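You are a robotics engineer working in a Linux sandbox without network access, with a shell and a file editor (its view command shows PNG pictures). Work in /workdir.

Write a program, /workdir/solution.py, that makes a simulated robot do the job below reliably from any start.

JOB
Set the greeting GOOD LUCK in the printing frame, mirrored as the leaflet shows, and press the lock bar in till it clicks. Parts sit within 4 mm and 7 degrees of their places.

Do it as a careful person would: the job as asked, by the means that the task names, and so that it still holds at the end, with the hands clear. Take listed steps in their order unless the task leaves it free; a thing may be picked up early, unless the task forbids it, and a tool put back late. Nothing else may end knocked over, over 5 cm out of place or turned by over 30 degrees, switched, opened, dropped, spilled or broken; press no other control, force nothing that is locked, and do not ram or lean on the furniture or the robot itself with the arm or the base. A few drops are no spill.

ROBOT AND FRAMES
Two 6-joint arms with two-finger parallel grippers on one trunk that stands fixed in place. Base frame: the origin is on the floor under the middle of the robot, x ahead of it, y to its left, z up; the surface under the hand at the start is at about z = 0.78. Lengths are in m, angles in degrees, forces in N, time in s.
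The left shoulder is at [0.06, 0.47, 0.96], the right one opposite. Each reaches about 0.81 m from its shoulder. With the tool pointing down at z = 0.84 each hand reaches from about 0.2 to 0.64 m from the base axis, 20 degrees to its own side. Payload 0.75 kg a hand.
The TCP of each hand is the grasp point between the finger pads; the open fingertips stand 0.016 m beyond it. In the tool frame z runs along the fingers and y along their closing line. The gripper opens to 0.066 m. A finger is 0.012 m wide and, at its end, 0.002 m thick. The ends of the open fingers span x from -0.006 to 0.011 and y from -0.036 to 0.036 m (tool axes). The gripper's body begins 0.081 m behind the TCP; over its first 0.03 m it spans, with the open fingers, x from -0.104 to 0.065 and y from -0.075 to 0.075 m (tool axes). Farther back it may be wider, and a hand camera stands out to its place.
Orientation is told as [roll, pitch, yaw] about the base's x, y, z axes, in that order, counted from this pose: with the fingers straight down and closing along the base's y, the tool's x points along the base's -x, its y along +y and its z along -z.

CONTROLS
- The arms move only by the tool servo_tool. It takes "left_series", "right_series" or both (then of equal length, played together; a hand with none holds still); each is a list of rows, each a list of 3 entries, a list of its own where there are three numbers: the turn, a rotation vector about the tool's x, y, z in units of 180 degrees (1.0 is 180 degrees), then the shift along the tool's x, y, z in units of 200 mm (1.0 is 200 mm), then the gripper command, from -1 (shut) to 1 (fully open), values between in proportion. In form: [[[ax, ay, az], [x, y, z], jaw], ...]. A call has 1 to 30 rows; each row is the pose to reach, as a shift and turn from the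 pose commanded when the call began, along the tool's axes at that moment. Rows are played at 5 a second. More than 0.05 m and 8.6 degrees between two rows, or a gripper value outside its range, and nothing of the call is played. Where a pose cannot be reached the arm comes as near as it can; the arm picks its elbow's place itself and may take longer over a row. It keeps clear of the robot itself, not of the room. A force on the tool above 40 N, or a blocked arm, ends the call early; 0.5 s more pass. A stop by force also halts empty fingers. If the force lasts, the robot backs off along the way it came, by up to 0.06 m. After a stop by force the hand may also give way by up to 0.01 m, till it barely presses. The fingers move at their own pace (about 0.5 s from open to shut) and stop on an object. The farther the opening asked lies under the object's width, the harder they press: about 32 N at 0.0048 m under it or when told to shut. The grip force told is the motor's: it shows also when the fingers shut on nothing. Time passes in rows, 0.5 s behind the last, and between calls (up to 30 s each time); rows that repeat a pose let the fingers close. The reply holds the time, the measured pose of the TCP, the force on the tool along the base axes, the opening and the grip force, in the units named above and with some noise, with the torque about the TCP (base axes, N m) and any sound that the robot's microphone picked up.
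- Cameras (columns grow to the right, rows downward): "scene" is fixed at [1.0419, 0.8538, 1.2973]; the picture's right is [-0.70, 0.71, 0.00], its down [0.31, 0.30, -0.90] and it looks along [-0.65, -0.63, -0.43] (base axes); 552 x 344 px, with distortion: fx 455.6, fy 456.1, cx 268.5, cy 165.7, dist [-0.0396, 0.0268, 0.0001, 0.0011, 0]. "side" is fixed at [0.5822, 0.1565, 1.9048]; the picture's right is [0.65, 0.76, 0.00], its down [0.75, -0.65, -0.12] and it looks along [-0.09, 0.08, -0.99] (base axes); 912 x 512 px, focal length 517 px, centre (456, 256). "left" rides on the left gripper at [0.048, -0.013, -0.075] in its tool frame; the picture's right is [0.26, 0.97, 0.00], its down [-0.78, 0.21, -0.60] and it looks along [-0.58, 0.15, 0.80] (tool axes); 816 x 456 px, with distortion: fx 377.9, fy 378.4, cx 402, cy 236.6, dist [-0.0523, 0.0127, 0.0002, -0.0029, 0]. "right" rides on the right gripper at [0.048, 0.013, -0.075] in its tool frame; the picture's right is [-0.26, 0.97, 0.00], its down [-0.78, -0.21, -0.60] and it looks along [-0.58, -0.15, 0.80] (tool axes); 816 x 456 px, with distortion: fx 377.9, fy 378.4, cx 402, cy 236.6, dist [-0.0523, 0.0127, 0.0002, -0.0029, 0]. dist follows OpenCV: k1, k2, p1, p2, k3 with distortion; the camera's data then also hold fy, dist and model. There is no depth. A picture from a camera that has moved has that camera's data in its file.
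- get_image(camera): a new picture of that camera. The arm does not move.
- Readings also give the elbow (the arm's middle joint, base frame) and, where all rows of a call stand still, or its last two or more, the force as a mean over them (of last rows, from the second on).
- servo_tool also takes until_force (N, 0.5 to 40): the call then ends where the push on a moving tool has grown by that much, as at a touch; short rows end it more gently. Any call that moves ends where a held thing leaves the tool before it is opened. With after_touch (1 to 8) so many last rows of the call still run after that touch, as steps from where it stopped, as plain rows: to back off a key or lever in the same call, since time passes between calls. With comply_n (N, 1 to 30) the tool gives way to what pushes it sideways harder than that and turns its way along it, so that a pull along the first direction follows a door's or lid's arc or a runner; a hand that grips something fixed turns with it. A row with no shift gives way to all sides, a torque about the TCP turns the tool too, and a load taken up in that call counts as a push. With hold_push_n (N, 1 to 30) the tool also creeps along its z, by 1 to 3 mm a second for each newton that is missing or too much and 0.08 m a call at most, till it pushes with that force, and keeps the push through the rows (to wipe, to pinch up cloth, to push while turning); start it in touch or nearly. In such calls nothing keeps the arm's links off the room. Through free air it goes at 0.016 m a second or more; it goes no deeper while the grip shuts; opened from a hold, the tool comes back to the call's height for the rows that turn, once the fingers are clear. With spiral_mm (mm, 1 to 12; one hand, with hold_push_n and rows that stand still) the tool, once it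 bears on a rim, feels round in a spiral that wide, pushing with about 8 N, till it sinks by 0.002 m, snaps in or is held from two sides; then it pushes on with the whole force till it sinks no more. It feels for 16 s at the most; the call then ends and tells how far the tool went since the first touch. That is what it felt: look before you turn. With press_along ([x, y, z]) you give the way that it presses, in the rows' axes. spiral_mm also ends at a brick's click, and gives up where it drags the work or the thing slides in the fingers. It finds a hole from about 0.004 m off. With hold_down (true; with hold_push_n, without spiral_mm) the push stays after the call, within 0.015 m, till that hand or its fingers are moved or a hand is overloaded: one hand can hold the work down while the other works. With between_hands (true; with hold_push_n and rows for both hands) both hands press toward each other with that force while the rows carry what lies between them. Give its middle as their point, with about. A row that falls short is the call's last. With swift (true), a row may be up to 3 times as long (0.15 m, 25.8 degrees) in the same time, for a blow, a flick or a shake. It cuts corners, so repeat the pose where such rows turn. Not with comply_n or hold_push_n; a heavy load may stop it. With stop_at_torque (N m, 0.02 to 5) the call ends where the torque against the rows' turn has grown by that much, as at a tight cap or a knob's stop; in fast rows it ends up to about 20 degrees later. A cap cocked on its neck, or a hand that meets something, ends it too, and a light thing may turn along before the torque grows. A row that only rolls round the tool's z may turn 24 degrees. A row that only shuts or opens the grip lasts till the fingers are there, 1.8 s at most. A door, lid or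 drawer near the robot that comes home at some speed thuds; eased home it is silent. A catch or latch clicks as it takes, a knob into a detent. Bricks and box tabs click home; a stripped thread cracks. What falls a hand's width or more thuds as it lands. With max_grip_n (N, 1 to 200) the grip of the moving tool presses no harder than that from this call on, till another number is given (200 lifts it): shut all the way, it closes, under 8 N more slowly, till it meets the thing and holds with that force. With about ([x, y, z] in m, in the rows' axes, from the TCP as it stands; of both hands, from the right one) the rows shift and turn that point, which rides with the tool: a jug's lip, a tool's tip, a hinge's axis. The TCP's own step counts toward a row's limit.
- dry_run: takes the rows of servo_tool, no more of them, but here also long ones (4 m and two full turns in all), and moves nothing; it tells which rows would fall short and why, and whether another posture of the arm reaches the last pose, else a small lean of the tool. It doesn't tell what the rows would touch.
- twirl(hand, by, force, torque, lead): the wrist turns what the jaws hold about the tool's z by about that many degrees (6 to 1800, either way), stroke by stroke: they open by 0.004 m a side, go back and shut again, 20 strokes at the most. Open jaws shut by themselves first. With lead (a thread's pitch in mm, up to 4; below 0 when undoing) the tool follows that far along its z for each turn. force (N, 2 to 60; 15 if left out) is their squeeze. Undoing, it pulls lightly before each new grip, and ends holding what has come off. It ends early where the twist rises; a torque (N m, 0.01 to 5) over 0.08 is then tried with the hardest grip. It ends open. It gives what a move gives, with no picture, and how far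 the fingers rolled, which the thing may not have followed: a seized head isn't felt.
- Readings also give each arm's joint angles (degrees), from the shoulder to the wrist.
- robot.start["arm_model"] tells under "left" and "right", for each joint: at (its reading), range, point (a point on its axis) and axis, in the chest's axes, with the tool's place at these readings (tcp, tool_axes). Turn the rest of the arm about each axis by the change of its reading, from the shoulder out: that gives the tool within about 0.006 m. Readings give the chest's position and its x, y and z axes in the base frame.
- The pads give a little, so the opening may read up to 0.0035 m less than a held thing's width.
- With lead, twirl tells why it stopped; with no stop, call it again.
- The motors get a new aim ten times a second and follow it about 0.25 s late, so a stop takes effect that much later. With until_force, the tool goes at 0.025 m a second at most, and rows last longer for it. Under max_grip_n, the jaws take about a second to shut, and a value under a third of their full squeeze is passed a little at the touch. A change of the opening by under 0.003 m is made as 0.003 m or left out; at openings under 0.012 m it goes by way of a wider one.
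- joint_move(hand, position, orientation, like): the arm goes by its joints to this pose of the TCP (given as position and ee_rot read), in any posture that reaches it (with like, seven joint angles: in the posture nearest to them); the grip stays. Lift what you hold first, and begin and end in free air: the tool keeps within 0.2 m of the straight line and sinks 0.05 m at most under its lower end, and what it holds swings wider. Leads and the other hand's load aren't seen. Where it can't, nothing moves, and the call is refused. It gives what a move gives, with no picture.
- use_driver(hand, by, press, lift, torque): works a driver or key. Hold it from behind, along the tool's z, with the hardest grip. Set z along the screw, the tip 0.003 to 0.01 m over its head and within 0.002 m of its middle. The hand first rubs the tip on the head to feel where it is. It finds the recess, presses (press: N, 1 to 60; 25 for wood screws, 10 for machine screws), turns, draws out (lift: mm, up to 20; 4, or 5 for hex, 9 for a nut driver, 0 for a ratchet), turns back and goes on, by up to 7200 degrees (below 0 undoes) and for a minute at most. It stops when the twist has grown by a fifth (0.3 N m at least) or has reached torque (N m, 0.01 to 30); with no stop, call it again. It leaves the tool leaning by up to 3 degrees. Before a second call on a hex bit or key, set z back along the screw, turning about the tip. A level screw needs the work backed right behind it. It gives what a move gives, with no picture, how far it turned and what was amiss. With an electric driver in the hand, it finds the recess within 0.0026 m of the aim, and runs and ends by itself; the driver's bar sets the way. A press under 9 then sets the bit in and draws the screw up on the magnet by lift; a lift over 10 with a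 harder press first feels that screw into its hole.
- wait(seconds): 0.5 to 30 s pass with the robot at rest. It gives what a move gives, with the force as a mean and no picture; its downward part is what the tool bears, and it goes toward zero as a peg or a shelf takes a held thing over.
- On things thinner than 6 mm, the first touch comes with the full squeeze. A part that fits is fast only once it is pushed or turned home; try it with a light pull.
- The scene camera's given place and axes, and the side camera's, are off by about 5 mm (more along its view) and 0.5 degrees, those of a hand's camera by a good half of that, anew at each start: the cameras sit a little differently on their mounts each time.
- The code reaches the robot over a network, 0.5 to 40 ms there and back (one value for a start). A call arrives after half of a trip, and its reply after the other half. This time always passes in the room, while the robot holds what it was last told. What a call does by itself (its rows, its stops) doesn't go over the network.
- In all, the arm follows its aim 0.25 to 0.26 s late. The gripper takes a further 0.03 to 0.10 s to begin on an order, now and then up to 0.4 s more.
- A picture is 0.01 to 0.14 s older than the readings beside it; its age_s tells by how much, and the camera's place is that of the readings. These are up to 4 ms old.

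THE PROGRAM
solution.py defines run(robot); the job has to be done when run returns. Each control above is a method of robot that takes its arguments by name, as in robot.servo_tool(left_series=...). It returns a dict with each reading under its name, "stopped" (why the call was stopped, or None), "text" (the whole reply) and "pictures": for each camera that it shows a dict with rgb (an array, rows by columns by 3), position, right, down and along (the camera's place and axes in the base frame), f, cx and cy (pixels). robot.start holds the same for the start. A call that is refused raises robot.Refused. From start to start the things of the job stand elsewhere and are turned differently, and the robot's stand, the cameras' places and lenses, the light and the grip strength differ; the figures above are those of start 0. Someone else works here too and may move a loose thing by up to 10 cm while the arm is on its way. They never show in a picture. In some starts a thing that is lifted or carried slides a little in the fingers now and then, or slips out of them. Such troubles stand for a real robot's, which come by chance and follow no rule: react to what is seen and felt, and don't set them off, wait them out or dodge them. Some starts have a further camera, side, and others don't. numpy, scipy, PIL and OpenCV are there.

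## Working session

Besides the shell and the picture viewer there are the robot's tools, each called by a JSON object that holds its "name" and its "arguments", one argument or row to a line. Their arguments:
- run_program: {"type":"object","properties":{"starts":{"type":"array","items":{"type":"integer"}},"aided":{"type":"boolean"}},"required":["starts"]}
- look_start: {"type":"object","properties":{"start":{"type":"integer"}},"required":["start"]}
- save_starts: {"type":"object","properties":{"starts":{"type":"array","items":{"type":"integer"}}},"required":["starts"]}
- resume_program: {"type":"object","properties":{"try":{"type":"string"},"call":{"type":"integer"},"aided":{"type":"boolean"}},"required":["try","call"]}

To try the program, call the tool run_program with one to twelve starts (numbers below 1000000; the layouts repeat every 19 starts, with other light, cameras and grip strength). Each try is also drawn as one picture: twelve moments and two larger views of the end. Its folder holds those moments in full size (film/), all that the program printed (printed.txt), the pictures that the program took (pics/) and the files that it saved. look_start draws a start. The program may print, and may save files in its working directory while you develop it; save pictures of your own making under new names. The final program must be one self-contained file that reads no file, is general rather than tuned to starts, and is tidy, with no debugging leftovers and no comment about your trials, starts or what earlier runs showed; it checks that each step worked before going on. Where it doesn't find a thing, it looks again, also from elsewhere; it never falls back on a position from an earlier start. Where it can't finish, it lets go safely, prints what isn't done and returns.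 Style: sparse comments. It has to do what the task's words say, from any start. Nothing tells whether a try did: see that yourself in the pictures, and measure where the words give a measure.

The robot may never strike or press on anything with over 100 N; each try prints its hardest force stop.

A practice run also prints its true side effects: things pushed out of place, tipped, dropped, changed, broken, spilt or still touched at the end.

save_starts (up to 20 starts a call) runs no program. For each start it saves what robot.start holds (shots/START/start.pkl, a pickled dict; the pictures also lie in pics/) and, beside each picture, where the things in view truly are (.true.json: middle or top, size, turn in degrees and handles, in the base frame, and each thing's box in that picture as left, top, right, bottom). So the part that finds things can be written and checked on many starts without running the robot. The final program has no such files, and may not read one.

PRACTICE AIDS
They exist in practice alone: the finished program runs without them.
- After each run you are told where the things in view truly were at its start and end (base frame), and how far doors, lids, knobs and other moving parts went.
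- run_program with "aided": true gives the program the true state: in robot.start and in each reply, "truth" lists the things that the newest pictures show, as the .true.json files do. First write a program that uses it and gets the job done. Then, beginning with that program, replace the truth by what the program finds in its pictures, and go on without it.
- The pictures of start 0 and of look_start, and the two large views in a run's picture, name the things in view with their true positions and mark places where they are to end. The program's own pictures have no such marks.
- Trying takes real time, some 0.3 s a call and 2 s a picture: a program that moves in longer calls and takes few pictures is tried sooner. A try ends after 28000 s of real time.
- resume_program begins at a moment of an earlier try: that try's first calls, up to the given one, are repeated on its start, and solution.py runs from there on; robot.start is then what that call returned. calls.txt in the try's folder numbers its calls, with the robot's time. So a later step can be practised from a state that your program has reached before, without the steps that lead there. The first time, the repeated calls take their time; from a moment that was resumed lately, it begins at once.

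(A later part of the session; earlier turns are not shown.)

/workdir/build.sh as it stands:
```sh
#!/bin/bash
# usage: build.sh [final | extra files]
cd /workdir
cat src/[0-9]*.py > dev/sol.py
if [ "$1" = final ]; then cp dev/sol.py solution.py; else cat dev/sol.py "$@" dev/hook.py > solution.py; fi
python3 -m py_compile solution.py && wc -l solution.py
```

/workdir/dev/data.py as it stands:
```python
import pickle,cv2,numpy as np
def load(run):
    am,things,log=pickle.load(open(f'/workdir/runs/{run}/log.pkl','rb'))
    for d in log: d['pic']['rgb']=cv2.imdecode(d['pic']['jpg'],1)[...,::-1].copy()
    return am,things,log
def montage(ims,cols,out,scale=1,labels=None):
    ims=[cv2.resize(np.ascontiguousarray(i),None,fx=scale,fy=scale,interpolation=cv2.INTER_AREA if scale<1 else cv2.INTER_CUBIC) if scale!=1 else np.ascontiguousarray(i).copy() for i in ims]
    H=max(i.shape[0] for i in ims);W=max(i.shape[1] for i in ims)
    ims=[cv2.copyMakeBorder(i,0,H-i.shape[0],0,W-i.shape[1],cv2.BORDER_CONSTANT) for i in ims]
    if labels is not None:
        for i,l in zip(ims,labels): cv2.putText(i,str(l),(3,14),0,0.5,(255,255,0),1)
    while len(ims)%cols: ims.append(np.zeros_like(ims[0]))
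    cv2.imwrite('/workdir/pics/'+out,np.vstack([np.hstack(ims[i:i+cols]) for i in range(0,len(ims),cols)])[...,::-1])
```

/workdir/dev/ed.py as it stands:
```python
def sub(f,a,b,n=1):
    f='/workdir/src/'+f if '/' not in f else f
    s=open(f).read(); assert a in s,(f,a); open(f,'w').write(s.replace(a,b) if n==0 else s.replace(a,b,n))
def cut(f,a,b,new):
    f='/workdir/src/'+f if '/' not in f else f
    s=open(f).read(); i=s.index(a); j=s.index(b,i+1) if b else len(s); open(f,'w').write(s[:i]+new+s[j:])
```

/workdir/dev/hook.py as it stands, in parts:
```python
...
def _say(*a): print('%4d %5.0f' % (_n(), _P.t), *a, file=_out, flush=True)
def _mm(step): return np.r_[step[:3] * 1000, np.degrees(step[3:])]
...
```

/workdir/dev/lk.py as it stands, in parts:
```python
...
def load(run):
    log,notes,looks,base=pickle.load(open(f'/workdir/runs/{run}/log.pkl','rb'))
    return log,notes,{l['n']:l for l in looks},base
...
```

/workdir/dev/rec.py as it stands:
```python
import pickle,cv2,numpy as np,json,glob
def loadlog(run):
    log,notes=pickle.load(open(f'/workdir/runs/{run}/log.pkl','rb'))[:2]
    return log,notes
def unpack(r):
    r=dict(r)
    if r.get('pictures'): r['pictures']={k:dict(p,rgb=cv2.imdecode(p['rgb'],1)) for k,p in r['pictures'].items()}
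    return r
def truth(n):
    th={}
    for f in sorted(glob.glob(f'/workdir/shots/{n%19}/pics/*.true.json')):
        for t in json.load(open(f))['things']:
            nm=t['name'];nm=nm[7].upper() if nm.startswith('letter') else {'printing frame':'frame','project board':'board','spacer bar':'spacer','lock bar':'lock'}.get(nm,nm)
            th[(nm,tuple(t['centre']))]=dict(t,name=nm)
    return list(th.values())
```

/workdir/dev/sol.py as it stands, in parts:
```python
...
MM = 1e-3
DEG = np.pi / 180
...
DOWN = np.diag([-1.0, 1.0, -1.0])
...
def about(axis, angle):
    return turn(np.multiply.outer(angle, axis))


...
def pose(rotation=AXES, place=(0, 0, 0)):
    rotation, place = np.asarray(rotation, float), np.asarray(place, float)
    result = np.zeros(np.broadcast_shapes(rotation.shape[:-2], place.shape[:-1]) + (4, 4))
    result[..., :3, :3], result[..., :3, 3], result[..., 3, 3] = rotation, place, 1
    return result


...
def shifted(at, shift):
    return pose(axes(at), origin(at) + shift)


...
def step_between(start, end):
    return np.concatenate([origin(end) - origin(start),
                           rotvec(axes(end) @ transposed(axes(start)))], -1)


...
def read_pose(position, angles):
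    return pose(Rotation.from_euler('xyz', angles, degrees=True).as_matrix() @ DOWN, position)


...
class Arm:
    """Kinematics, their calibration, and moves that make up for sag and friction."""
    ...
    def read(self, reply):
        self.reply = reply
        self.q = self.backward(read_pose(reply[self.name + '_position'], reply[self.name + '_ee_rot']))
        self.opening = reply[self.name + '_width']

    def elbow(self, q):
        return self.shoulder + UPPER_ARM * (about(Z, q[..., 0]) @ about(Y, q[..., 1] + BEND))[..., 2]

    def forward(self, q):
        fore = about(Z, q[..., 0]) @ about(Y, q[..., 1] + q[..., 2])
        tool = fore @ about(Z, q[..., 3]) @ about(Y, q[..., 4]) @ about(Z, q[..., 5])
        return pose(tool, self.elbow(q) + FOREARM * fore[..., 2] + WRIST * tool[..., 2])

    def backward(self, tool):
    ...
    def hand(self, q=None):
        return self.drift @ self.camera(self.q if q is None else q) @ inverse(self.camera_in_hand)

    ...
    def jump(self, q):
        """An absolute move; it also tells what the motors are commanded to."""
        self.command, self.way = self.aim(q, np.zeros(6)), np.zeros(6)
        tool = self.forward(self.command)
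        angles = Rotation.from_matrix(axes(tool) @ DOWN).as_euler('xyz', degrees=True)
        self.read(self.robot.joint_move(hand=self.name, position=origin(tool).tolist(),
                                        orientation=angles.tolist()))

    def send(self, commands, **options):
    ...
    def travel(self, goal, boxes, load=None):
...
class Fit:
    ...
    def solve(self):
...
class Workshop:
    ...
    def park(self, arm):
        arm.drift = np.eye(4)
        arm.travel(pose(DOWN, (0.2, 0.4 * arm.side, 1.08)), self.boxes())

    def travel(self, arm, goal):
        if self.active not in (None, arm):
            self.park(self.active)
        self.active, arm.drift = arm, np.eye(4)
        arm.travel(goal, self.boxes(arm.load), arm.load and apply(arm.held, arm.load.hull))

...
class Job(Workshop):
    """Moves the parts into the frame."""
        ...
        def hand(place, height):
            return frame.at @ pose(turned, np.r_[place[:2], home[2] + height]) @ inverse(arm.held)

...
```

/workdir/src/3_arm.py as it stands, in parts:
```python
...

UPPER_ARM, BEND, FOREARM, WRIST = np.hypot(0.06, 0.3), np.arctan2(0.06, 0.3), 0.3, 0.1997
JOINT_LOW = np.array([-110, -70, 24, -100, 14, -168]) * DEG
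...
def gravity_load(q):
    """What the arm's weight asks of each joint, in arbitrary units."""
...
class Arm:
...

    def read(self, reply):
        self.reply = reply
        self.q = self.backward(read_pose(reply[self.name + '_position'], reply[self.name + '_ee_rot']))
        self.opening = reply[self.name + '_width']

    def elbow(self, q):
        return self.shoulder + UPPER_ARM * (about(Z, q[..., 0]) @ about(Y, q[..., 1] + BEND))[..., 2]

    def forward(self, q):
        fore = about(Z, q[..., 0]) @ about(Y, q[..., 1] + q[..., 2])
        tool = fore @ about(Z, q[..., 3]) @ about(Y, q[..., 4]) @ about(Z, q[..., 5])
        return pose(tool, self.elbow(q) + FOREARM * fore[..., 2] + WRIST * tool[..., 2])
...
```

View /workdir/pics/m.png

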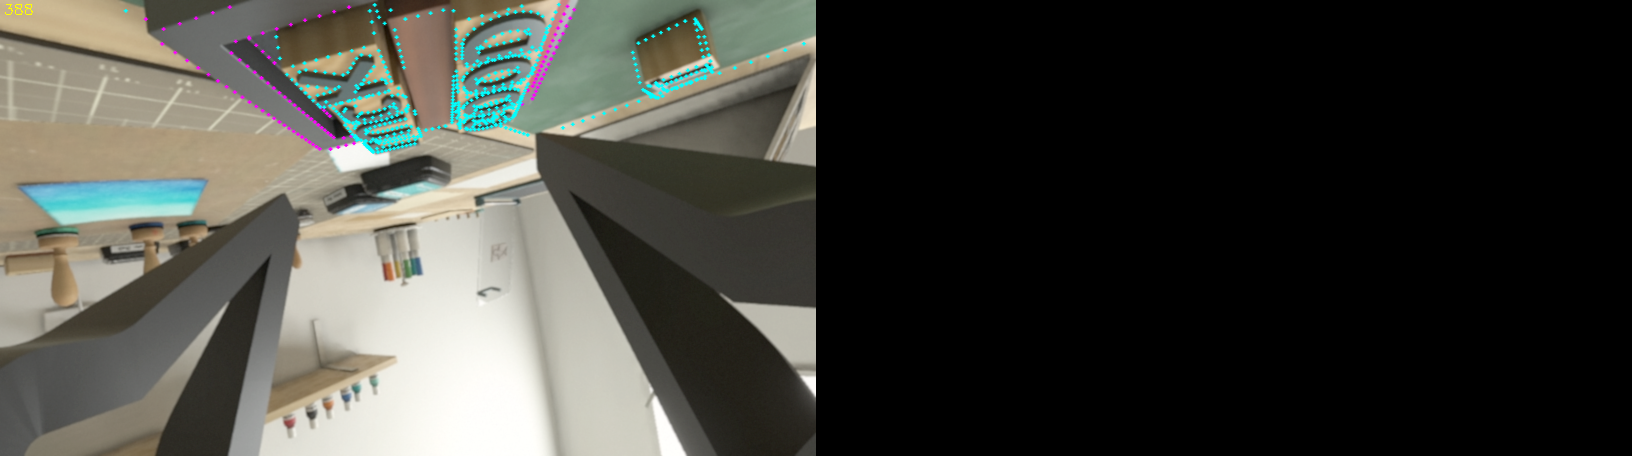

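```bash
cd /workdir && cat > dev/exp2.py <<'EOF'

def run(robot):
    job = Job(robot); arm = job.arms[0]
    for a in job.arms: a.jump(a.q - np.array([0, 14, 0, 0, 0, 0]) * DEG)
    job.park(job.arms[1])
    goal = pose(about(Z, 0.5) @ DOWN, (0.42, 0.1, 0.88))
    arm.travel(goal, [])
    def show(tag):
        _say(tag, 'hand', _mm(step_between(goal, arm.hand())), 'q', np.degrees(arm.q - arm.command).round(2).tolist(), 'F', arm.reply['left_force'])
    show('arrived')
    for k in range(6):
        arm.read(robot.wait(seconds=1)); show('wait')
    for k in range(8):
        arm.send([arm.command]); show('same1')
    for k in range(4):
        arm.send([arm.command] * 10); show('same10')
    for k in range(3):
        arm.read(robot.wait(seconds=3)); show('wait3')
    base = arm.forward(arm.command)
    for ax in (X, Y, Z):
        for d in list(range(1, 13)) + list(range(11, -1, -1)):
            arm.send([arm.backward(shifted(base, ax * d * MM))]); show('step %s %d' % (ax, d))
EOF
./build.sh dev/exp2.py
```

```text
1795 solution.py
```

{"name": "run_program", "arguments": {
  "starts": [11],
  "aided": true
}}

```text
start 11: the program ran to its end; ended at 95 s after 97 calls; force stops 0; side effects: none; picture: runs/011_start11/film.png
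truly, at the start (base frame, m): printing frame middle [0.434, 0.119, 0.797], turned 56.0 degrees; letter g block middle [0.364, -0.004, 0.801], turned -130.0 degrees; letter o block middle [0.362, -0.149, 0.801], turned 152.0 degrees; letter o block middle [0.311, 0.291, 0.801], turned 104.0 degrees; letter d block middle [0.365, -0.085, 0.801], turned 10.0 degrees; letter l block middle [0.323, 0.331, 0.801], turned 170.0 degrees; letter u block middle [0.331, 0.184, 0.801], turned 172.0 degrees; letter c block middle [0.384, 0.317, 0.801], turned 69.0 degrees; letter k block middle [0.455, -0.063, 0.801], turned -27.0 degrees; spacer bar middle [0.279, 0.152, 0.797], turned -89.0 degrees; lock bar middle [0.273, -0.162, 0.798], turned 113.0 degrees; letter p block middle [0.413, -0.126, 0.801], turned -89.0 degrees; project board middle [0.35, 0.089, 0.784], turned -91.0 degrees; letter q block middle [0.294, 0.243, 0.801], turned -99.0 degrees; letter t block middle [0.358, 0.242, 0.801], turned -84.0 degrees; paper towel middle [0.62, -0.104, 0.784], its own corners [[0.525, -0.026, 0.785], [0.512, -0.163, 0.784], [0.716, -0.183, 0.785], [0.729, -0.046, 0.787]], 100% lying open
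truly, at the end (base frame, m): printing frame middle [0.434, 0.119, 0.797], turned 56.0 degrees; letter g block middle [0.364, -0.004, 0.801], turned -130.0 degrees; letter o block middle [0.362, -0.149, 0.801], turned 152.0 degrees; letter o block middle [0.311, 0.291, 0.801], turned 104.0 degrees; letter d block middle [0.365, -0.085, 0.801], turned 10.0 degrees; letter l block middle [0.323, 0.331, 0.801], turned 170.0 degrees; letter u block middle [0.331, 0.184, 0.801], turned 172.0 degrees; letter c block middle [0.384, 0.317, 0.801], turned 69.0 degrees; letter k block middle [0.455, -0.063, 0.801], turned -27.0 degrees; spacer bar middle [0.279, 0.152, 0.797], turned -89.0 degrees; lock bar middle [0.273, -0.162, 0.798], turned 113.0 degrees; project board middle [0.35, 0.089, 0.784], turned -91.0 degrees; letter t block middle [0.358, 0.242, 0.801], turned -84.0 degrees; letter q block middle [0.294, 0.243, 0.801], turned -99.0 degrees; card offcut middle [0.566, 0.237, 0.783], its own corners [[0.578, 0.281, 0.783], [0.522, 0.225, 0.783], [0.554, 0.193, 0.783], [0.61, 0.25, 0.783]], 100% lying open; letter p block middle [0.413, -0.126, 0.801], turned -89.0 degrees
cpu 0 calls 98 pics 0
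```

```bash
cd /workdir && cut -c12-150 runs/011_start11/trace.txt | sed 's/hand//; s/step //' | sed 's/ F .*//' | head -100
```

```text
arrived  [-0.8  0.1  0.2  0.  -0.2  0.1] q [-0.27, 0.08, 1.37, 0.06, -0.17, -0.05]
wait  [-0.5 -0.1  0.3  0.  -0.2  0.1] q [-0.27, 0.15, 1.23, 0.06, -0.1, -0.04]
wait  [-0.3 -0.3  0.4 -0.1 -0.3  0.1] q [-0.26, 0.13, 1.24, 0.03, -0.19, -0.02]
wait  [-0.1 -0.4  0.5 -0.1 -0.3  0.2] q [-0.25, 0.17, 1.14, 0.03, -0.13, -0.11]
wait  [ 0.2 -0.5  0.5 -0.2 -0.3  0.2] q [-0.22, 0.16, 1.16, 0.01, -0.24, -0.08]
wait  [ 0.3 -0.6  0.6 -0.2 -0.3  0.2] q [-0.22, 0.19, 1.1, 0.01, -0.2, -0.08]
wait  [ 0.3 -0.8  0.6 -0.2 -0.3  0.2] q [-0.24, 0.22, 1.04, 0.01, -0.18, -0.1]
same1  [ 0.4 -0.9  0.6 -0.2 -0.3  0.2] q [-0.24, 0.25, 0.99, 0.01, -0.15, -0.1]
same1  [ 0.5 -0.9  0.5 -0.2 -0.3  0.2] q [-0.23, 0.27, 0.97, 0.01, -0.16, -0.09]
same1  [ 0.5 -0.9  0.5 -0.2 -0.3  0.2] q [-0.23, 0.27, 0.97, 0.01, -0.16, -0.09]
same1  [ 0.6 -0.9  0.5 -0.3 -0.4  0.2] q [-0.21, 0.21, 1.08, -0.02, -0.3, -0.06]
same1  [ 0.6 -1.   0.5 -0.2 -0.5  0.2] q [-0.26, 0.21, 1.08, 0.08, -0.33, -0.13]
same1  [ 0.7 -1.   0.5 -0.2 -0.5  0.2] q [-0.25, 0.22, 1.06, 0.08, -0.32, -0.12]
same1  [ 0.8 -1.   0.5 -0.2 -0.5  0.2] q [-0.24, 0.24, 1.03, 0.08, -0.3, -0.12]
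same1  [ 0.8 -1.   0.4 -0.2 -0.5  0.2] q [-0.24, 0.24, 1.04, 0.08, -0.32, -0.12]
same10  [ 1.3 -1.   0.3 -0.2 -0.5  0.2] q [-0.2, 0.33, 0.92, 0.08, -0.28, -0.08]
same10  [ 1.4 -1.   0.2 -0.2 -0.5  0.2] q [-0.19, 0.35, 0.9, 0.08, -0.28, -0.07]
same10  [ 1.5 -1.   0.1 -0.2 -0.5  0.2] q [-0.18, 0.37, 0.88, 0.08, -0.28, -0.06]
same10  [ 1.6 -1.1 -0.1 -0.2 -0.5  0.2] q [-0.18, 0.41, 0.85, 0.08, -0.29, -0.06]
wait3  [ 1.8 -1.1 -0.2 -0.2 -0.5  0.2] q [-0.17, 0.45, 0.8, 0.08, -0.28, -0.04]
wait3  [ 1.6 -1.  -0.4 -0.2 -0.5  0.2] q [-0.18, 0.41, 0.9, 0.08, -0.35, -0.05]
wait3  [ 1.7 -1.  -0.5 -0.2 -0.5  0.3] q [-0.17, 0.43, 0.89, 0.08, -0.35, -0.14]
[1. 0. 0.] 1  [ 2.1 -0.7 -0.5 -0.2 -0.5  0.3] q [-0.19, 0.29, 1.14, 0.08, -0.46, -0.17]
[1. 0. 0.] 2  [ 2.3 -0.9 -0.4 -0.2 -0.5  0.3] q [-0.27, 0.19, 1.3, 0.08, -0.52, -0.25]
[1. 0. 0.] 3  [ 4.5 -1.6 -0.3 -0.3 -0.5  0.4] q [-0.22, 0.37, 0.95, 0.05, -0.45, -0.29]
[1. 0. 0.] 4  [ 6.1 -1.1  0.6 -0.3 -0.5  0.4] q [-0.13, 0.33, 0.84, 0.05, -0.3, -0.2]
[1. 0. 0.] 5  [ 6.5 -1.5  0.6 -0.3 -0.5  0.4] q [-0.21, 0.3, 0.9, 0.06, -0.33, -0.28]
[1. 0. 0.] 6  [ 7.5 -0.8  0.8 -0.4 -0.6  0.4] q [-0.15, 0.1, 1.21, 0.03, -0.54, -0.21]
[1. 0. 0.] 7  [ 8.  -1.3 -0.2 -0.3 -0.5  0.4] q [-0.23, 0.22, 1.19, 0.06, -0.54, -0.31]
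[1. 0. 0.] 8  [ 9.9 -1.3 -0.1 -0.4 -0.6  0.4] q [-0.15, 0.28, 1.06, 0.03, -0.57, -0.22]
[1. 0. 0.] 9  [12.  -1.1  0.8 -0.3 -0.5  0.4] q [-0.06, 0.46, 0.58, 0.06, -0.16, -0.13]
[1. 0. 0.] 10  [12.4 -1.4  0.4 -0.3 -0.5  0.4] q [-0.13, 0.42, 0.71, 0.06, -0.26, -0.2]
[1. 0. 0.] 11  [13.7 -1.4  0.1 -0.3 -0.5  0.4] q [-0.11, 0.49, 0.66, 0.06, -0.27, -0.18]
[1. 0. 0.] 12  [13.8 -1.4  0.1 -0.3 -0.5  0.4] q [-0.18, 0.33, 0.92, 0.06, -0.39, -0.25]
[1. 0. 0.] 11  [13.9 -1.4  0.2 -0.3 -0.5  0.4] q [-0.09, 0.51, 0.59, 0.06, -0.23, -0.16]
[1. 0. 0.] 10  [14.  -1.5  0.2 -0.3 -0.5  0.4] q [-0.02, 0.71, 0.23, 0.06, -0.08, -0.09]
[1. 0. 0.] 9  [13.9 -1.5  0.1 -0.3 -0.5  0.4] q [0.05, 0.86, -0.02, 0.06, 0.02, -0.02]
[1. 0. 0.] 8  [12.5 -0.2 -2.8 -0.1 -0.3  0.4] q [0.13, 1.02, 0.27, 0.05, -0.1, 0.06]
[1. 0. 0.] 7  [12.2 -0.4 -2.9 -0.1 -0.3  0.4] q [0.16, 1.17, 0.02, 0.04, -0.01, 0.1]
[1. 0. 0.] 6  [11.4  0.3 -4.7  0.1 -0.2  0.4] q [0.21, 1.34, 0.07, 0.1, -0.04, 0.13]
[1. 0. 0.] 5  [10.9  0.1 -4.9  0.1 -0.2  0.4] q [0.24, 1.46, -0.1, 0.1, 0.02, 0.16]
[1. 0. 0.] 4  [ 8.8  0.8 -8.1  0.3  0.1  0.4] q [0.21, 1.63, 0.23, 0.08, -0.17, 0.13]
[1. 0. 0.] 3  [  6.9   1.  -10.2   0.4   0.2   0.4] q [0.18, 1.76, 0.41, 0.04, -0.26, 0.11]
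[1. 0. 0.] 2  [  6.7   0.9 -10.2   0.4   0.2   0.4] q [0.24, 1.9, 0.16, 0.04, -0.15, 0.17]
[1. 0. 0.] 1  [  5.2   1.9 -11.5   0.6   0.4   0.5] q [0.29, 1.93, 0.38, -0.01, -0.17, 0.13]
[1. 0. 0.] 0  [  4.    1.7 -11.1   0.6   0.3   0.4] q [0.22, 1.89, 0.38, 0.09, -0.16, 0.14]
[0. 1. 0.] 1  [  2.9   2.3 -11.3   0.6   0.3   0.5] q [0.1, 1.79, 0.59, 0.09, -0.28, -0.08]
[0. 1. 0.] 2  [  2.9   2.3 -11.2   0.6   0.3   0.4] q [0.02, 1.94, 0.3, 0.09, -0.14, -0.06]
[0. 1. 0.] 3  [  2.4   2.8 -11.3   0.6   0.3   0.4] q [-0.06, 1.95, 0.31, 0.09, -0.16, -0.14]
[0. 1. 0.] 4  [  1.3   3.9 -11.3   0.6   0.3   0.4] q [-0.14, 1.77, 0.64, 0.1, -0.31, -0.22]
[0. 1. 0.] 5  [  1.3   4.9 -11.3   0.6   0.3   0.4] q [-0.14, 1.77, 0.64, 0.1, -0.31, -0.22]
[0. 1. 0.] 6  [  1.3   5.  -11.2   0.6   0.3   0.4] q [-0.21, 1.91, 0.39, 0.1, -0.19, -0.29]
[0. 1. 0.] 7  [  1.1   6.1 -10.8   0.5   0.3   0.4] q [-0.21, 1.77, 0.56, 0.08, -0.32, -0.28]
[0. 1. 0.] 8  [  2.1   7.3 -10.6   0.5   0.3   0.4] q [-0.11, 1.88, 0.33, 0.08, -0.2, -0.19]
[0. 1. 0.] 9  [  1.4   8.4 -10.6   0.6   0.3   0.4] q [-0.17, 1.83, 0.42, 0.11, -0.15, -0.26]
[0. 1. 0.] 10  [  1.2   9.3 -10.6   0.6   0.3   0.4] q [-0.19, 1.82, 0.45, 0.11, -0.16, -0.28]
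[0. 1. 0.] 11  [  0.8  10.2 -10.5   0.6   0.3   0.4] q [-0.24, 1.77, 0.52, 0.12, -0.19, -0.33]
[0. 1. 0.] 12  [  0.9  11.2 -10.1   0.6   0.3   0.4] q [-0.23, 1.76, 0.46, 0.12, -0.12, -0.32]
[0. 1. 0.] 11  [  0.9  11.3 -10.    0.5   0.3   0.4] q [-0.13, 1.52, 0.86, 0.09, -0.38, -0.21]
[0. 1. 0.] 10  [ 1.  11.3 -9.8  0.5  0.3  0.4] q [-0.04, 1.37, 1.08, 0.09, -0.45, -0.12]
[0. 1. 0.] 9  [ 1.  11.2 -9.6  0.5  0.3  0.4] q [0.03, 1.22, 1.3, 0.08, -0.52, -0.05]
[0. 1. 0.] 8  [ 1.8 10.2 -7.8  0.4  0.2  0.4] q [0.12, 1.06, 1.23, 0.02, -0.47, 0.05]
[0. 1. 0.] 7  [ 2.7  8.8 -5.   0.2  0.   0.4] q [0.14, 0.93, 0.91, 0.06, -0.24, 0.06]
[0. 1. 0.] 6  [ 2.9  8.  -3.1  0.2  0.   0.4] q [0.17, 0.82, 0.72, 0.06, 0.05, 0.1]
[0. 1. 0.] 5  [ 2.1  6.5 -2.5  0.1 -0.   0.4] q [0.08, 0.66, 0.88, 0.03, -0.04, 0.01]
[0. 1. 0.] 4  [ 2.9  5.4 -1.   0.  -0.2  0.5] q [0.12, 0.52, 0.83, 0.07, -0.07, -0.06]
[0. 1. 0.] 3  [ 2.4  3.9  0.3 -0.2 -0.3  0.5] q [0.06, 0.3, 0.96, 0.01, -0.18, -0.1]
[0. 1. 0.] 2  [ 2.4  3.8  0.3 -0.2 -0.3  0.4] q [0.13, 0.16, 1.21, 0.01, -0.28, 0.07]
[0. 1. 0.] 1  [ 3.2  2.9  0.1 -0.2 -0.3  0.5] q [0.2, 0.28, 1.04, 0.01, -0.23, 0.04]
[0. 1. 0.] 0  [ 2.9  2.2 -0.  -0.2 -0.3  0.5] q [0.2, 0.18, 1.22, 0.0, -0.32, 0.04]
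[0. 0. 1.] 1  [ 3.1  1.5  0.7 -0.2 -0.3  0.4] q [0.16, 0.34, 1.02, 0.0, -0.26, 0.1]
[0. 0. 1.] 2  [ 3.   1.5  0.7 -0.1 -0.3  0.4] q [0.14, 0.44, 1.02, 0.03, -0.28, 0.08]
[0. 0. 1.] 3  [ 3.8  0.9  3.  -0.2 -0.3  0.4] q [0.17, 0.51, 0.64, 0.0, -0.07, 0.11]
[0. 0. 1.] 4  [ 3.7  1.   3.1 -0.1 -0.3  0.4] q [0.16, 0.6, 0.67, 0.03, -0.08, 0.1]
[0. 0. 1.] 5  [ 3.7  1.   3.1 -0.2 -0.3  0.4] q [0.17, 0.57, 0.91, 0.0, -0.39, 0.11]
[0. 0. 1.] 6  [ 3.4  1.2  3.2  0.  -0.2  0.4] q [0.14, 0.68, 0.89, 0.06, -0.29, 0.07]
[0. 0. 1.] 7  [ 2.7  1.9  3.1  0.1 -0.   0.4] q [0.16, 0.71, 1.05, 0.02, -0.26, 0.09]
[0. 0. 1.] 8  [ 2.5  2.   3.2  0.1 -0.   0.4] q [0.15, 0.71, 1.24, 0.02, -0.44, 0.09]
[0. 0. 1.] 9  [ 2.6  2.   3.3  0.1 -0.   0.4] q [0.16, 0.76, 1.32, 0.02, -0.58, 0.09]
[0. 0. 1.] 10  [2.3 2.2 4.1 0.3 0.1 0.4] q [0.13, 0.83, 1.22, 0.07, -0.37, 0.05]
[0. 0. 1.] 11  [2.4 1.9 4.9 0.3 0.1 0.4] q [0.11, 0.9, 1.15, 0.07, -0.35, 0.04]
[0. 0. 1.] 12  [2.2 2.  5.1 0.3 0.1 0.4] q [0.11, 0.88, 1.33, 0.07, -0.52, 0.03]
[0. 0. 1.] 11  [2.3 1.9 5.2 0.3 0.1 0.4] q [0.11, 0.87, 1.14, 0.07, -0.32, 0.03]
[0. 0. 1.] 10  [2.4 1.8 5.4 0.3 0.1 0.4] q [0.11, 0.85, 0.95, 0.07, -0.1, 0.03]
[0. 0. 1.] 9  [2.4 1.8 5.4 0.3 0.1 0.4] q [0.11, 0.8, 0.83, 0.07, 0.06, 0.03]
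[0. 0. 1.] 8  [2.8 1.6 5.8 0.2 0.  0.4] q [0.13, 0.76, 0.63, 0.04, 0.2, 0.06]
[0. 0. 1.] 7  [ 3.6  0.7  5.7  0.  -0.2  0.4] q [0.12, 0.71, 0.54, 0.06, 0.03, 0.05]
[0. 0. 1.] 6  [ 3.8  0.6  5.6 -0.1 -0.3  0.4] q [0.14, 0.64, 0.49, 0.03, 0.05, 0.07]
[0. 0. 1.] 5  [ 4.1  0.2  5.5 -0.1 -0.4  0.4] q [0.1, 0.62, 0.36, 0.1, 0.08, 0.02]
[0. 0. 1.] 4  [ 4.4 -0.   5.5 -0.2 -0.5  0.4] q [0.12, 0.57, 0.24, 0.07, 0.15, 0.05]
[0. 0. 1.] 3  [ 4.8 -0.4  5.3 -0.3 -0.5  0.4] q [0.13, 0.56, 0.11, 0.05, 0.2, 0.07]
[0. 0. 1.] 2  [ 5.  -0.6  5.1 -0.4 -0.6  0.4] q [0.14, 0.51, 0.04, 0.02, 0.22, 0.08]
[0. 0. 1.] 1  [ 5.  -0.9  5.  -0.4 -0.7  0.3] q [0.09, 0.42, 0.03, 0.09, 0.2, 0.02]
[0. 0. 1.] 0  [ 5.2 -1.2  4.2 -0.4 -0.7  0.3] q [0.08, 0.49, -0.13, 0.09, 0.29, 0.01]
```

```bash
cd /workdir/dev && cat > an4.py <<'EOF'
from lk import *
np.set_printoptions(precision=3,suppress=True,linewidth=200)
log,notes,looks,base=load('011_start11')
a=S.Arm(_rb,'left');a.shoulder=S.Arm(type('R',(),dict(start=unpack(log[0][2]))),'left').shoulder;print(a.shoulder)
rows=[]
for n,kw,r in log[5:]:
    a.read(r);j=np.array(r['left_joint angles'])
    rows.append(np.r_[np.degrees(a.q),j])
rows=np.array(rows)
print(rows[:12]);print(log[6][2]['left_position'],log[6][2]['left_ee_rot'],log[6][2]['left_elbow'],list(log[6][2]))
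log,notes,looks,base=load('010_start11')
p=log[64][2];print(list(p));print({k:v for k,v in p['pictures']['left'].items() if k!='rgb'})
EOF
python3 an4.py
```

```text
Traceback (most recent call last):
  File "/workdir/dev/an4.py", line 4, in <module>
    a=S.Arm(_rb,'left');a.shoulder=S.Arm(type('R',(),dict(start=unpack(log[0][2]))),'left').shoulder;print(a.shoulder)
            ^^^
NameError: name '_rb' is not defined
```

```bash
cd /workdir/dev && sed -i 's/^a=S.Arm(_rb.*/a=S.Arm(type("R",(),dict(start=unpack(log[0][2]))),"left");print(a.shoulder)/' an4.py && python3 an4.py
```

```text
[0.06 0.47 0.96]
[[-45.597  35.96   67.809   0.17   76.081 -74.338  45.6    36.      0.     67.7    -0.1    76.1    74.3  ]
 [-45.586  35.943  67.819   0.143  75.992 -74.32   45.6    36.      0.     67.7    -0.1    76.1    74.3  ]
 [-45.578  35.984  67.727   0.143  76.043 -74.412  45.6    36.1     0.     67.6    -0.1    76.     74.3  ]
 [-45.552  35.972  67.748   0.115  75.937 -74.379  45.6    36.1     0.     67.6    -0.1    76.     74.3  ]
 [-45.552  35.998  67.683   0.115  75.977 -74.379  45.6    36.1     0.     67.5    -0.1    76.     74.3  ]
 [-45.567  36.029  67.627   0.115  76.001 -74.394  45.5    36.1     0.     67.5    -0.1    76.     74.3  ]
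 [-45.567  36.06   67.573   0.115  76.025 -74.394  45.5    36.1     0.     67.5    -0.1    76.     74.3  ]
 [-45.559  36.08   67.556   0.115  76.021 -74.386  45.5    36.1     0.     67.5    -0.1    76.     74.3  ]
 [-45.559  36.08   67.556   0.115  76.021 -74.386  45.5    36.2     0.     67.5    -0.1    76.     74.3  ]
 [-45.541  36.022  67.659   0.087  75.88  -74.361  45.5    36.2     0.     67.5    -0.1    76.     74.3  ]
 [-45.586  36.018  67.668   0.187  75.849 -74.43   45.5    36.2     0.     67.4    -0.1    76.     74.3  ]
 [-45.578  36.033  67.641   0.187  75.861 -74.422  45.5    36.2     0.     67.4    -0.1    76.     74.3  ]]
[0.4221, 0.1011, 0.8966] [-0.2, -0.2, 28.7] [0.2169, 0.3101, 1.1679] ['stopped', 'text', 'time_s', 'left_position', 'left_ee_rot', 'left_force', 'left_mean force', 'left_torque', 'left_width', 'left_finger_force', 'left_joint angles', 'left_elbow', 'right_position', 'right_ee_rot', 'right_force', 'right_mean force', 'right_torque', 'right_width', 'right_finger_force', 'right_joint angles', 'right_elbow', 'chest position', 'chest axes', 'truth', 'pictures']
['stopped', 'text', 'taken', 'truth', 'pictures']
{'position': array([ 0.343, -0.048,  0.922]), 'right': array([-0.893,  0.45 , -0.028]), 'down': array([0.344, 0.719, 0.604]), 'along': array([ 0.292,  0.529, -0.797]), 'f': 377.9, 'cx': 402.0, 'cy': 236.6, 'fy': 378.4, 'dist': array([-0.052,  0.013,  0.   , -0.003,  0.   ]), 'model': 'radial', 'age_s': 0.029}
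```

```bash
cd /workdir/dev && cat > an5.py <<'EOF'
from lk import *
from scipy.optimize import least_squares
np.set_printoptions(precision=3,suppress=True,linewidth=200)
log,notes,looks,base=load('010_start11')
R0=type("R",(),dict(start=unpack(log[0][2])))
for h in('left','right'):
    a=S.Arm(R0,h);J=[];P=[];E=[];Q=[]
    for n,kw,r in log[1:]:
        if h+'_position' in r and (h+'_series' in kw):
            a.read(r);J.append(r[h+'_joint angles']);P.append(S.read_pose(r[h+'_position'],r[h+'_ee_rot']));E.append(r[h+'_elbow']);Q.append(a.q)
    J,P,E,Q=map(np.array,(J,P,E,Q));q=np.radians(J[:,[0,1,3,4,5,6]])
    sg=np.sign((q*Q).sum(0));q=q*sg;print(h,sg,len(q),'q-Q',np.degrees(q-Q).mean(0),np.degrees(q-Q).std(0), 'j3',J[:,2].std())
    st=S.step_between(a.forward(q),P);print(' pose',st.mean(0)*[1e3,1e3,1e3,57.3,57.3,57.3],st.std(0)*[1e3,1e3,1e3,57.3,57.3,57.3])
    e=(E-a.elbow(q))*1000;print(' elbow',e.mean(0),e.std(0),'arm',np.linalg.norm(E-a.shoulder,axis=1).mean()*1000,np.linalg.norm(E-a.shoulder,axis=1).std()*1000,S.UPPER_ARM*1000)
    loc=np.einsum('nij,ni->nj',P[:,:3,:3],st[:,:3])*1000;print(' in tool',loc.mean(0),loc.std(0))
print(log[64][2]['pictures']['left']['along'].tolist(),log[64][2]['pictures']['left']['position'].tolist())
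EOF
python3 an5.py
```

```text
left [-1.  1.  1. -1.  1. -1.] 213 q-Q [ 0.001  0.086 -0.113  0.008  0.034  0.043] [0.034 0.042 0.057 0.057 0.059 0.058] j3 0.0
 pose [-0.282  0.232  0.167 -0.011 -0.     0.046] [0.286 0.224 0.318 0.055 0.057 0.049]
 elbow [-0.264  0.242  0.186] [0.308 0.315 0.332] arm 305.849635229675 0.29458463901595905 305.9411708155671
 in tool [-0.01  -0.105 -0.176] [0.321 0.396 0.304]
right [1. 1. 1. 1. 1. 1.] 90 q-Q [-0.007  0.09  -0.117  0.079  0.045 -0.127] [0.035 0.038 0.061 0.292 0.07  0.297] j3 0.0
 pose [-0.213 -0.207  0.26   0.034 -0.    -0.031] [0.301 0.255 0.395 0.06  0.058 0.051]
 elbow [-0.198 -0.283  0.195] [0.347 0.316 0.334] arm 305.80734254252326 0.2983703363289939 305.9411708155671
 in tool [-0.112  0.031 -0.292] [0.381 0.369 0.296]
[0.2918, 0.5294, -0.7966] [0.3432, -0.0482, 0.9224]
```

```bash
cd /workdir/dev && cat > an5.py <<'EOF'
from lk import *
from scipy.optimize import least_squares
np.set_printoptions(precision=3,suppress=True,linewidth=200)
log,notes,looks,base=load('010_start11')
R0=type("R",(),dict(start=unpack(log[0][2])))
print(R0.start['arm_model']['left'], R0.start['chest position'])
for h in('left','right'):
    a=S.Arm(R0,h);J=[];P=[];E=[];Q=[]
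    for n,kw,r in log[1:]:
        if h+'_position' in r and (h+'_series' in kw):
            a.read(r);J.append(r[h+'_joint angles']);P.append(S.read_pose(r[h+'_position'],r[h+'_ee_rot']));E.append(r[h+'_elbow']);Q.append(a.q)
    J,P,E,Q=map(np.array,(J,P,E,Q));q=np.radians(J[:,[0,1,3,4,5,6]])
    sg=np.sign((q*Q).sum(0));q=q*sg;sh=a.shoulder.copy()
    def res(x):
        S.UPPER_ARM,S.BEND,S.WRIST=np.hypot(x[0],.3),np.arctan2(x[0],.3),x[1];a.shoulder=sh+x[2:5]
        return (S.step_between(a.forward(q),P)*[1e3,1e3,1e3,57.3*5,57.3*5,57.3*5]).ravel()
    r=least_squares(res,[.06,.1997,0,0,0]);print(r.x*1000,r.fun.reshape(-1,6).mean(0),r.fun.reshape(-1,6).std(0))
    print(np.degrees(q-a.backward(P)).mean(0))
EOF
python3 an5.py
```

```text
{'at': [60.64, 16.93, 0.0, 66.12, 0.1, 97.89, 60.39], 'range': [[-175.0, 175.0], [-104.0, 70.0], [0.0, 0.0], [2.0, 178.0], [-175.0, 175.0], [-105.0, 126.0], [-175.0, 175.0]], 'point': [[0.06, 0.47, -0.048], [0.06, 0.47, 0.0], [0.06, 0.47, 0.0], [0.1308, 0.3442, 0.2696], [0.2281, 0.1712, 0.2938], [0.2768, 0.0846, 0.3059], [0.2757, 0.086, 0.2012]], 'axis': [[0.0, 0.0, -1.0], [0.8716, 0.4902, 0.0], [0.0, 0.0, 0.0], [0.8716, 0.4902, 0.0], [-0.4866, 0.8652, -0.1209], [0.8717, 0.4901, -0.0018], [0.0096, -0.0135, 0.9999]], 'slides': [False, False, False, False, False, False, False], 'tcp': [0.2749, 0.0873, 0.1062], 'tool_axes': [[-1.0, 0.0038, 0.0089], [0.0039, 0.9999, 0.0134], [-0.0088, 0.0135, -0.9999]]} [0.0, -0.0, 0.9601]
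[ 59.517 199.75   -0.001  -0.046  -0.02 ] [-0.    -0.    -0.    -0.053 -0.001  0.231] [0.279 0.222 0.294 0.277 0.283 0.246]
[-0.003  0.004 -0.006  0.009  0.008  0.038]
[ 59.557 199.864  -0.09    0.025   0.144] [-0.     0.    -0.     0.17  -0.001 -0.156] [0.285 0.247 0.363 0.299 0.29  0.256]
[ 0.001  0.006 -0.022  0.071  0.037 -0.112]
```

```bash
cd /workdir/dev && python3 - <<'EOF'
from ed import *
sub('3_arm.py',"np.hypot(0.06, 0.3), np.arctan2(0.06, 0.3), 0.3, 0.1997","np.hypot(0.05955, 0.3), np.arctan2(0.05955, 0.3), 0.3, 0.1998")
cut('3_arm.py',"    def read(self, reply):","    def elbow(","""    def read(self, reply):
        \"\"\"Takes the joint angles from their own readings and from the tool's together.\"\"\"
        self.reply, self.opening = reply, reply[self.name + '_width']
        q = np.delete(reply[self.name + '_joint angles'], 2) * DEG * [-self.side, 1, 1, -self.side, 1, -self.side]
        tool = read_pose(reply[self.name + '_position'], reply[self.name + '_ee_rot'])
        weights = np.repeat([0.03 * DEG / (0.07 * MM), 0.6], 3)
        slopes = step_between(self.forward(q), self.forward(q + 1e-5 * np.eye(6))) / 1e-5 * weights
        self.q = q + np.linalg.solve(slopes @ slopes.T + np.eye(6),
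                                     slopes @ (step_between(self.forward(q), tool) * weights))

""")
EOF
cd .. && ./build.sh && cd dev && cat > an6.py <<'EOF'
from lk import *
np.set_printoptions(precision=2,suppress=True,linewidth=220)
D=np.degrees
def data(run,old=True):
    log,notes,looks,base=load(run)
    R0=type("R",(),dict(start=unpack(log[0][2])));A={h:S.Arm(R0,h) for h in('left','right')};out=[];last={}
    for n in notes:
        a=A[n['hand']];a.read(log[n['n']-base][2]);c=n['cmd']
        if old:
            k=S.UPPER_ARM,S.BEND,S.WRIST;S.UPPER_ARM,S.BEND,S.WRIST=np.hypot(.06,.3),np.arctan2(.06,.3),.1997;p=a.forward(c);S.UPPER_ARM,S.BEND,S.WRIST=k;c=a.backward(p)
        out.append(dict(n,qq=a.q,c=c,dq=a.q-last.get(a.name,a.q),L=S.gravity_load(a.q)));last[a.name]=a.q
    return out
if __name__=='__main__':
  O=data('010_start11')
  for h in('left','right'):
    for j in range(6):
        R=[o for o in O if o['hand']==h and abs(D(o['dq'][j]))>.3 and np.sign(o['dq'][j])==o['way'][j] and not 'touch' in o]
        lag=np.array([D(o['c']-o['qq'])[j] for o in R]);w=np.array([o['way'][j] for o in R]);L=np.array([o['L'][j] for o in R])
        M=np.c_[-L,w,w*abs(L),np.ones(len(w))];x=np.linalg.solve(M.T@M+1e-3*np.eye(4),M.T@lag);e=lag-M@x
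        e0=lag-(-D(S.Arm.SAG[j])*L+w*D(S.Arm.DRAG[j]+S.Arm.DRAG_PER_LOAD[j]*abs(L)))
        print(h,j,len(R),x,'res %.3f'%e.std(),'mad %.3f'%(1.48*np.median(abs(e))),'prior: + %.2f - %.2f sd %.2f'%(e0[w>0].mean(),e0[w<0].mean(),e0.std()),'L',L.min().round(2),L.max().round(2))
EOF
python3 an6.py
```

```text
1778 solution.py
left 0 63 [ 0.    0.16  0.   -0.04] res 0.172 mad 0.133 prior: + -0.03 - -0.05 sd 0.17 L 0.0 0.0
left 1 131 [ 0.82  0.12  0.62 -0.25] res 0.174 mad 0.140 prior: + -0.03 - -0.11 sd 0.18 L 0.07 1.38
left 2 131 [ 0.76  0.38 -0.04  0.28] res 0.231 mad 0.238 prior: + 0.00 - 0.10 sd 0.24 L 0.66 1.17
left 3 76 [ 0.49  0.07  0.05 -0.03] res 0.171 mad 0.150 prior: + -0.06 - 0.01 sd 0.18 L -0.49 0.44
left 4 134 [0.24 0.14 0.32 0.05] res 0.231 mad 0.207 prior: + 0.04 - 0.07 sd 0.23 L -0.45 0.47
left 5 85 [ 0.    0.15  0.   -0.07] res 0.286 mad 0.300 prior: + -0.09 - -0.05 sd 0.29 L 0.0 0.0
right 0 29 [0.   0.14 0.   0.  ] res 0.219 mad 0.143 prior: + -0.00 - 0.01 sd 0.22 L 0.0 0.0
right 1 52 [ 0.89  0.18  0.56 -0.07] res 0.147 mad 0.188 prior: + 0.08 - 0.02 sd 0.15 L 0.06 1.46
right 2 49 [ 0.16  0.34  0.06 -0.45] res 0.236 mad 0.197 prior: + -0.14 - -0.04 sd 0.25 L 0.81 1.24
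right 3 57 [ 0.39 -0.15  0.63  0.07] res 0.616 mad 0.302 prior: + -0.09 - 0.19 sd 0.64 L -0.44 0.66
right 4 53 [ 0.49  0.13 -0.01  0.14] res 0.202 mad 0.232 prior: + 0.03 - 0.10 sd 0.22 L -0.27 0.69
right 5 51 [ 0.   -0.    0.    0.02] res 0.730 mad 0.422 prior: + -0.16 - 0.19 sd 0.75 L 0.0 0.0
```

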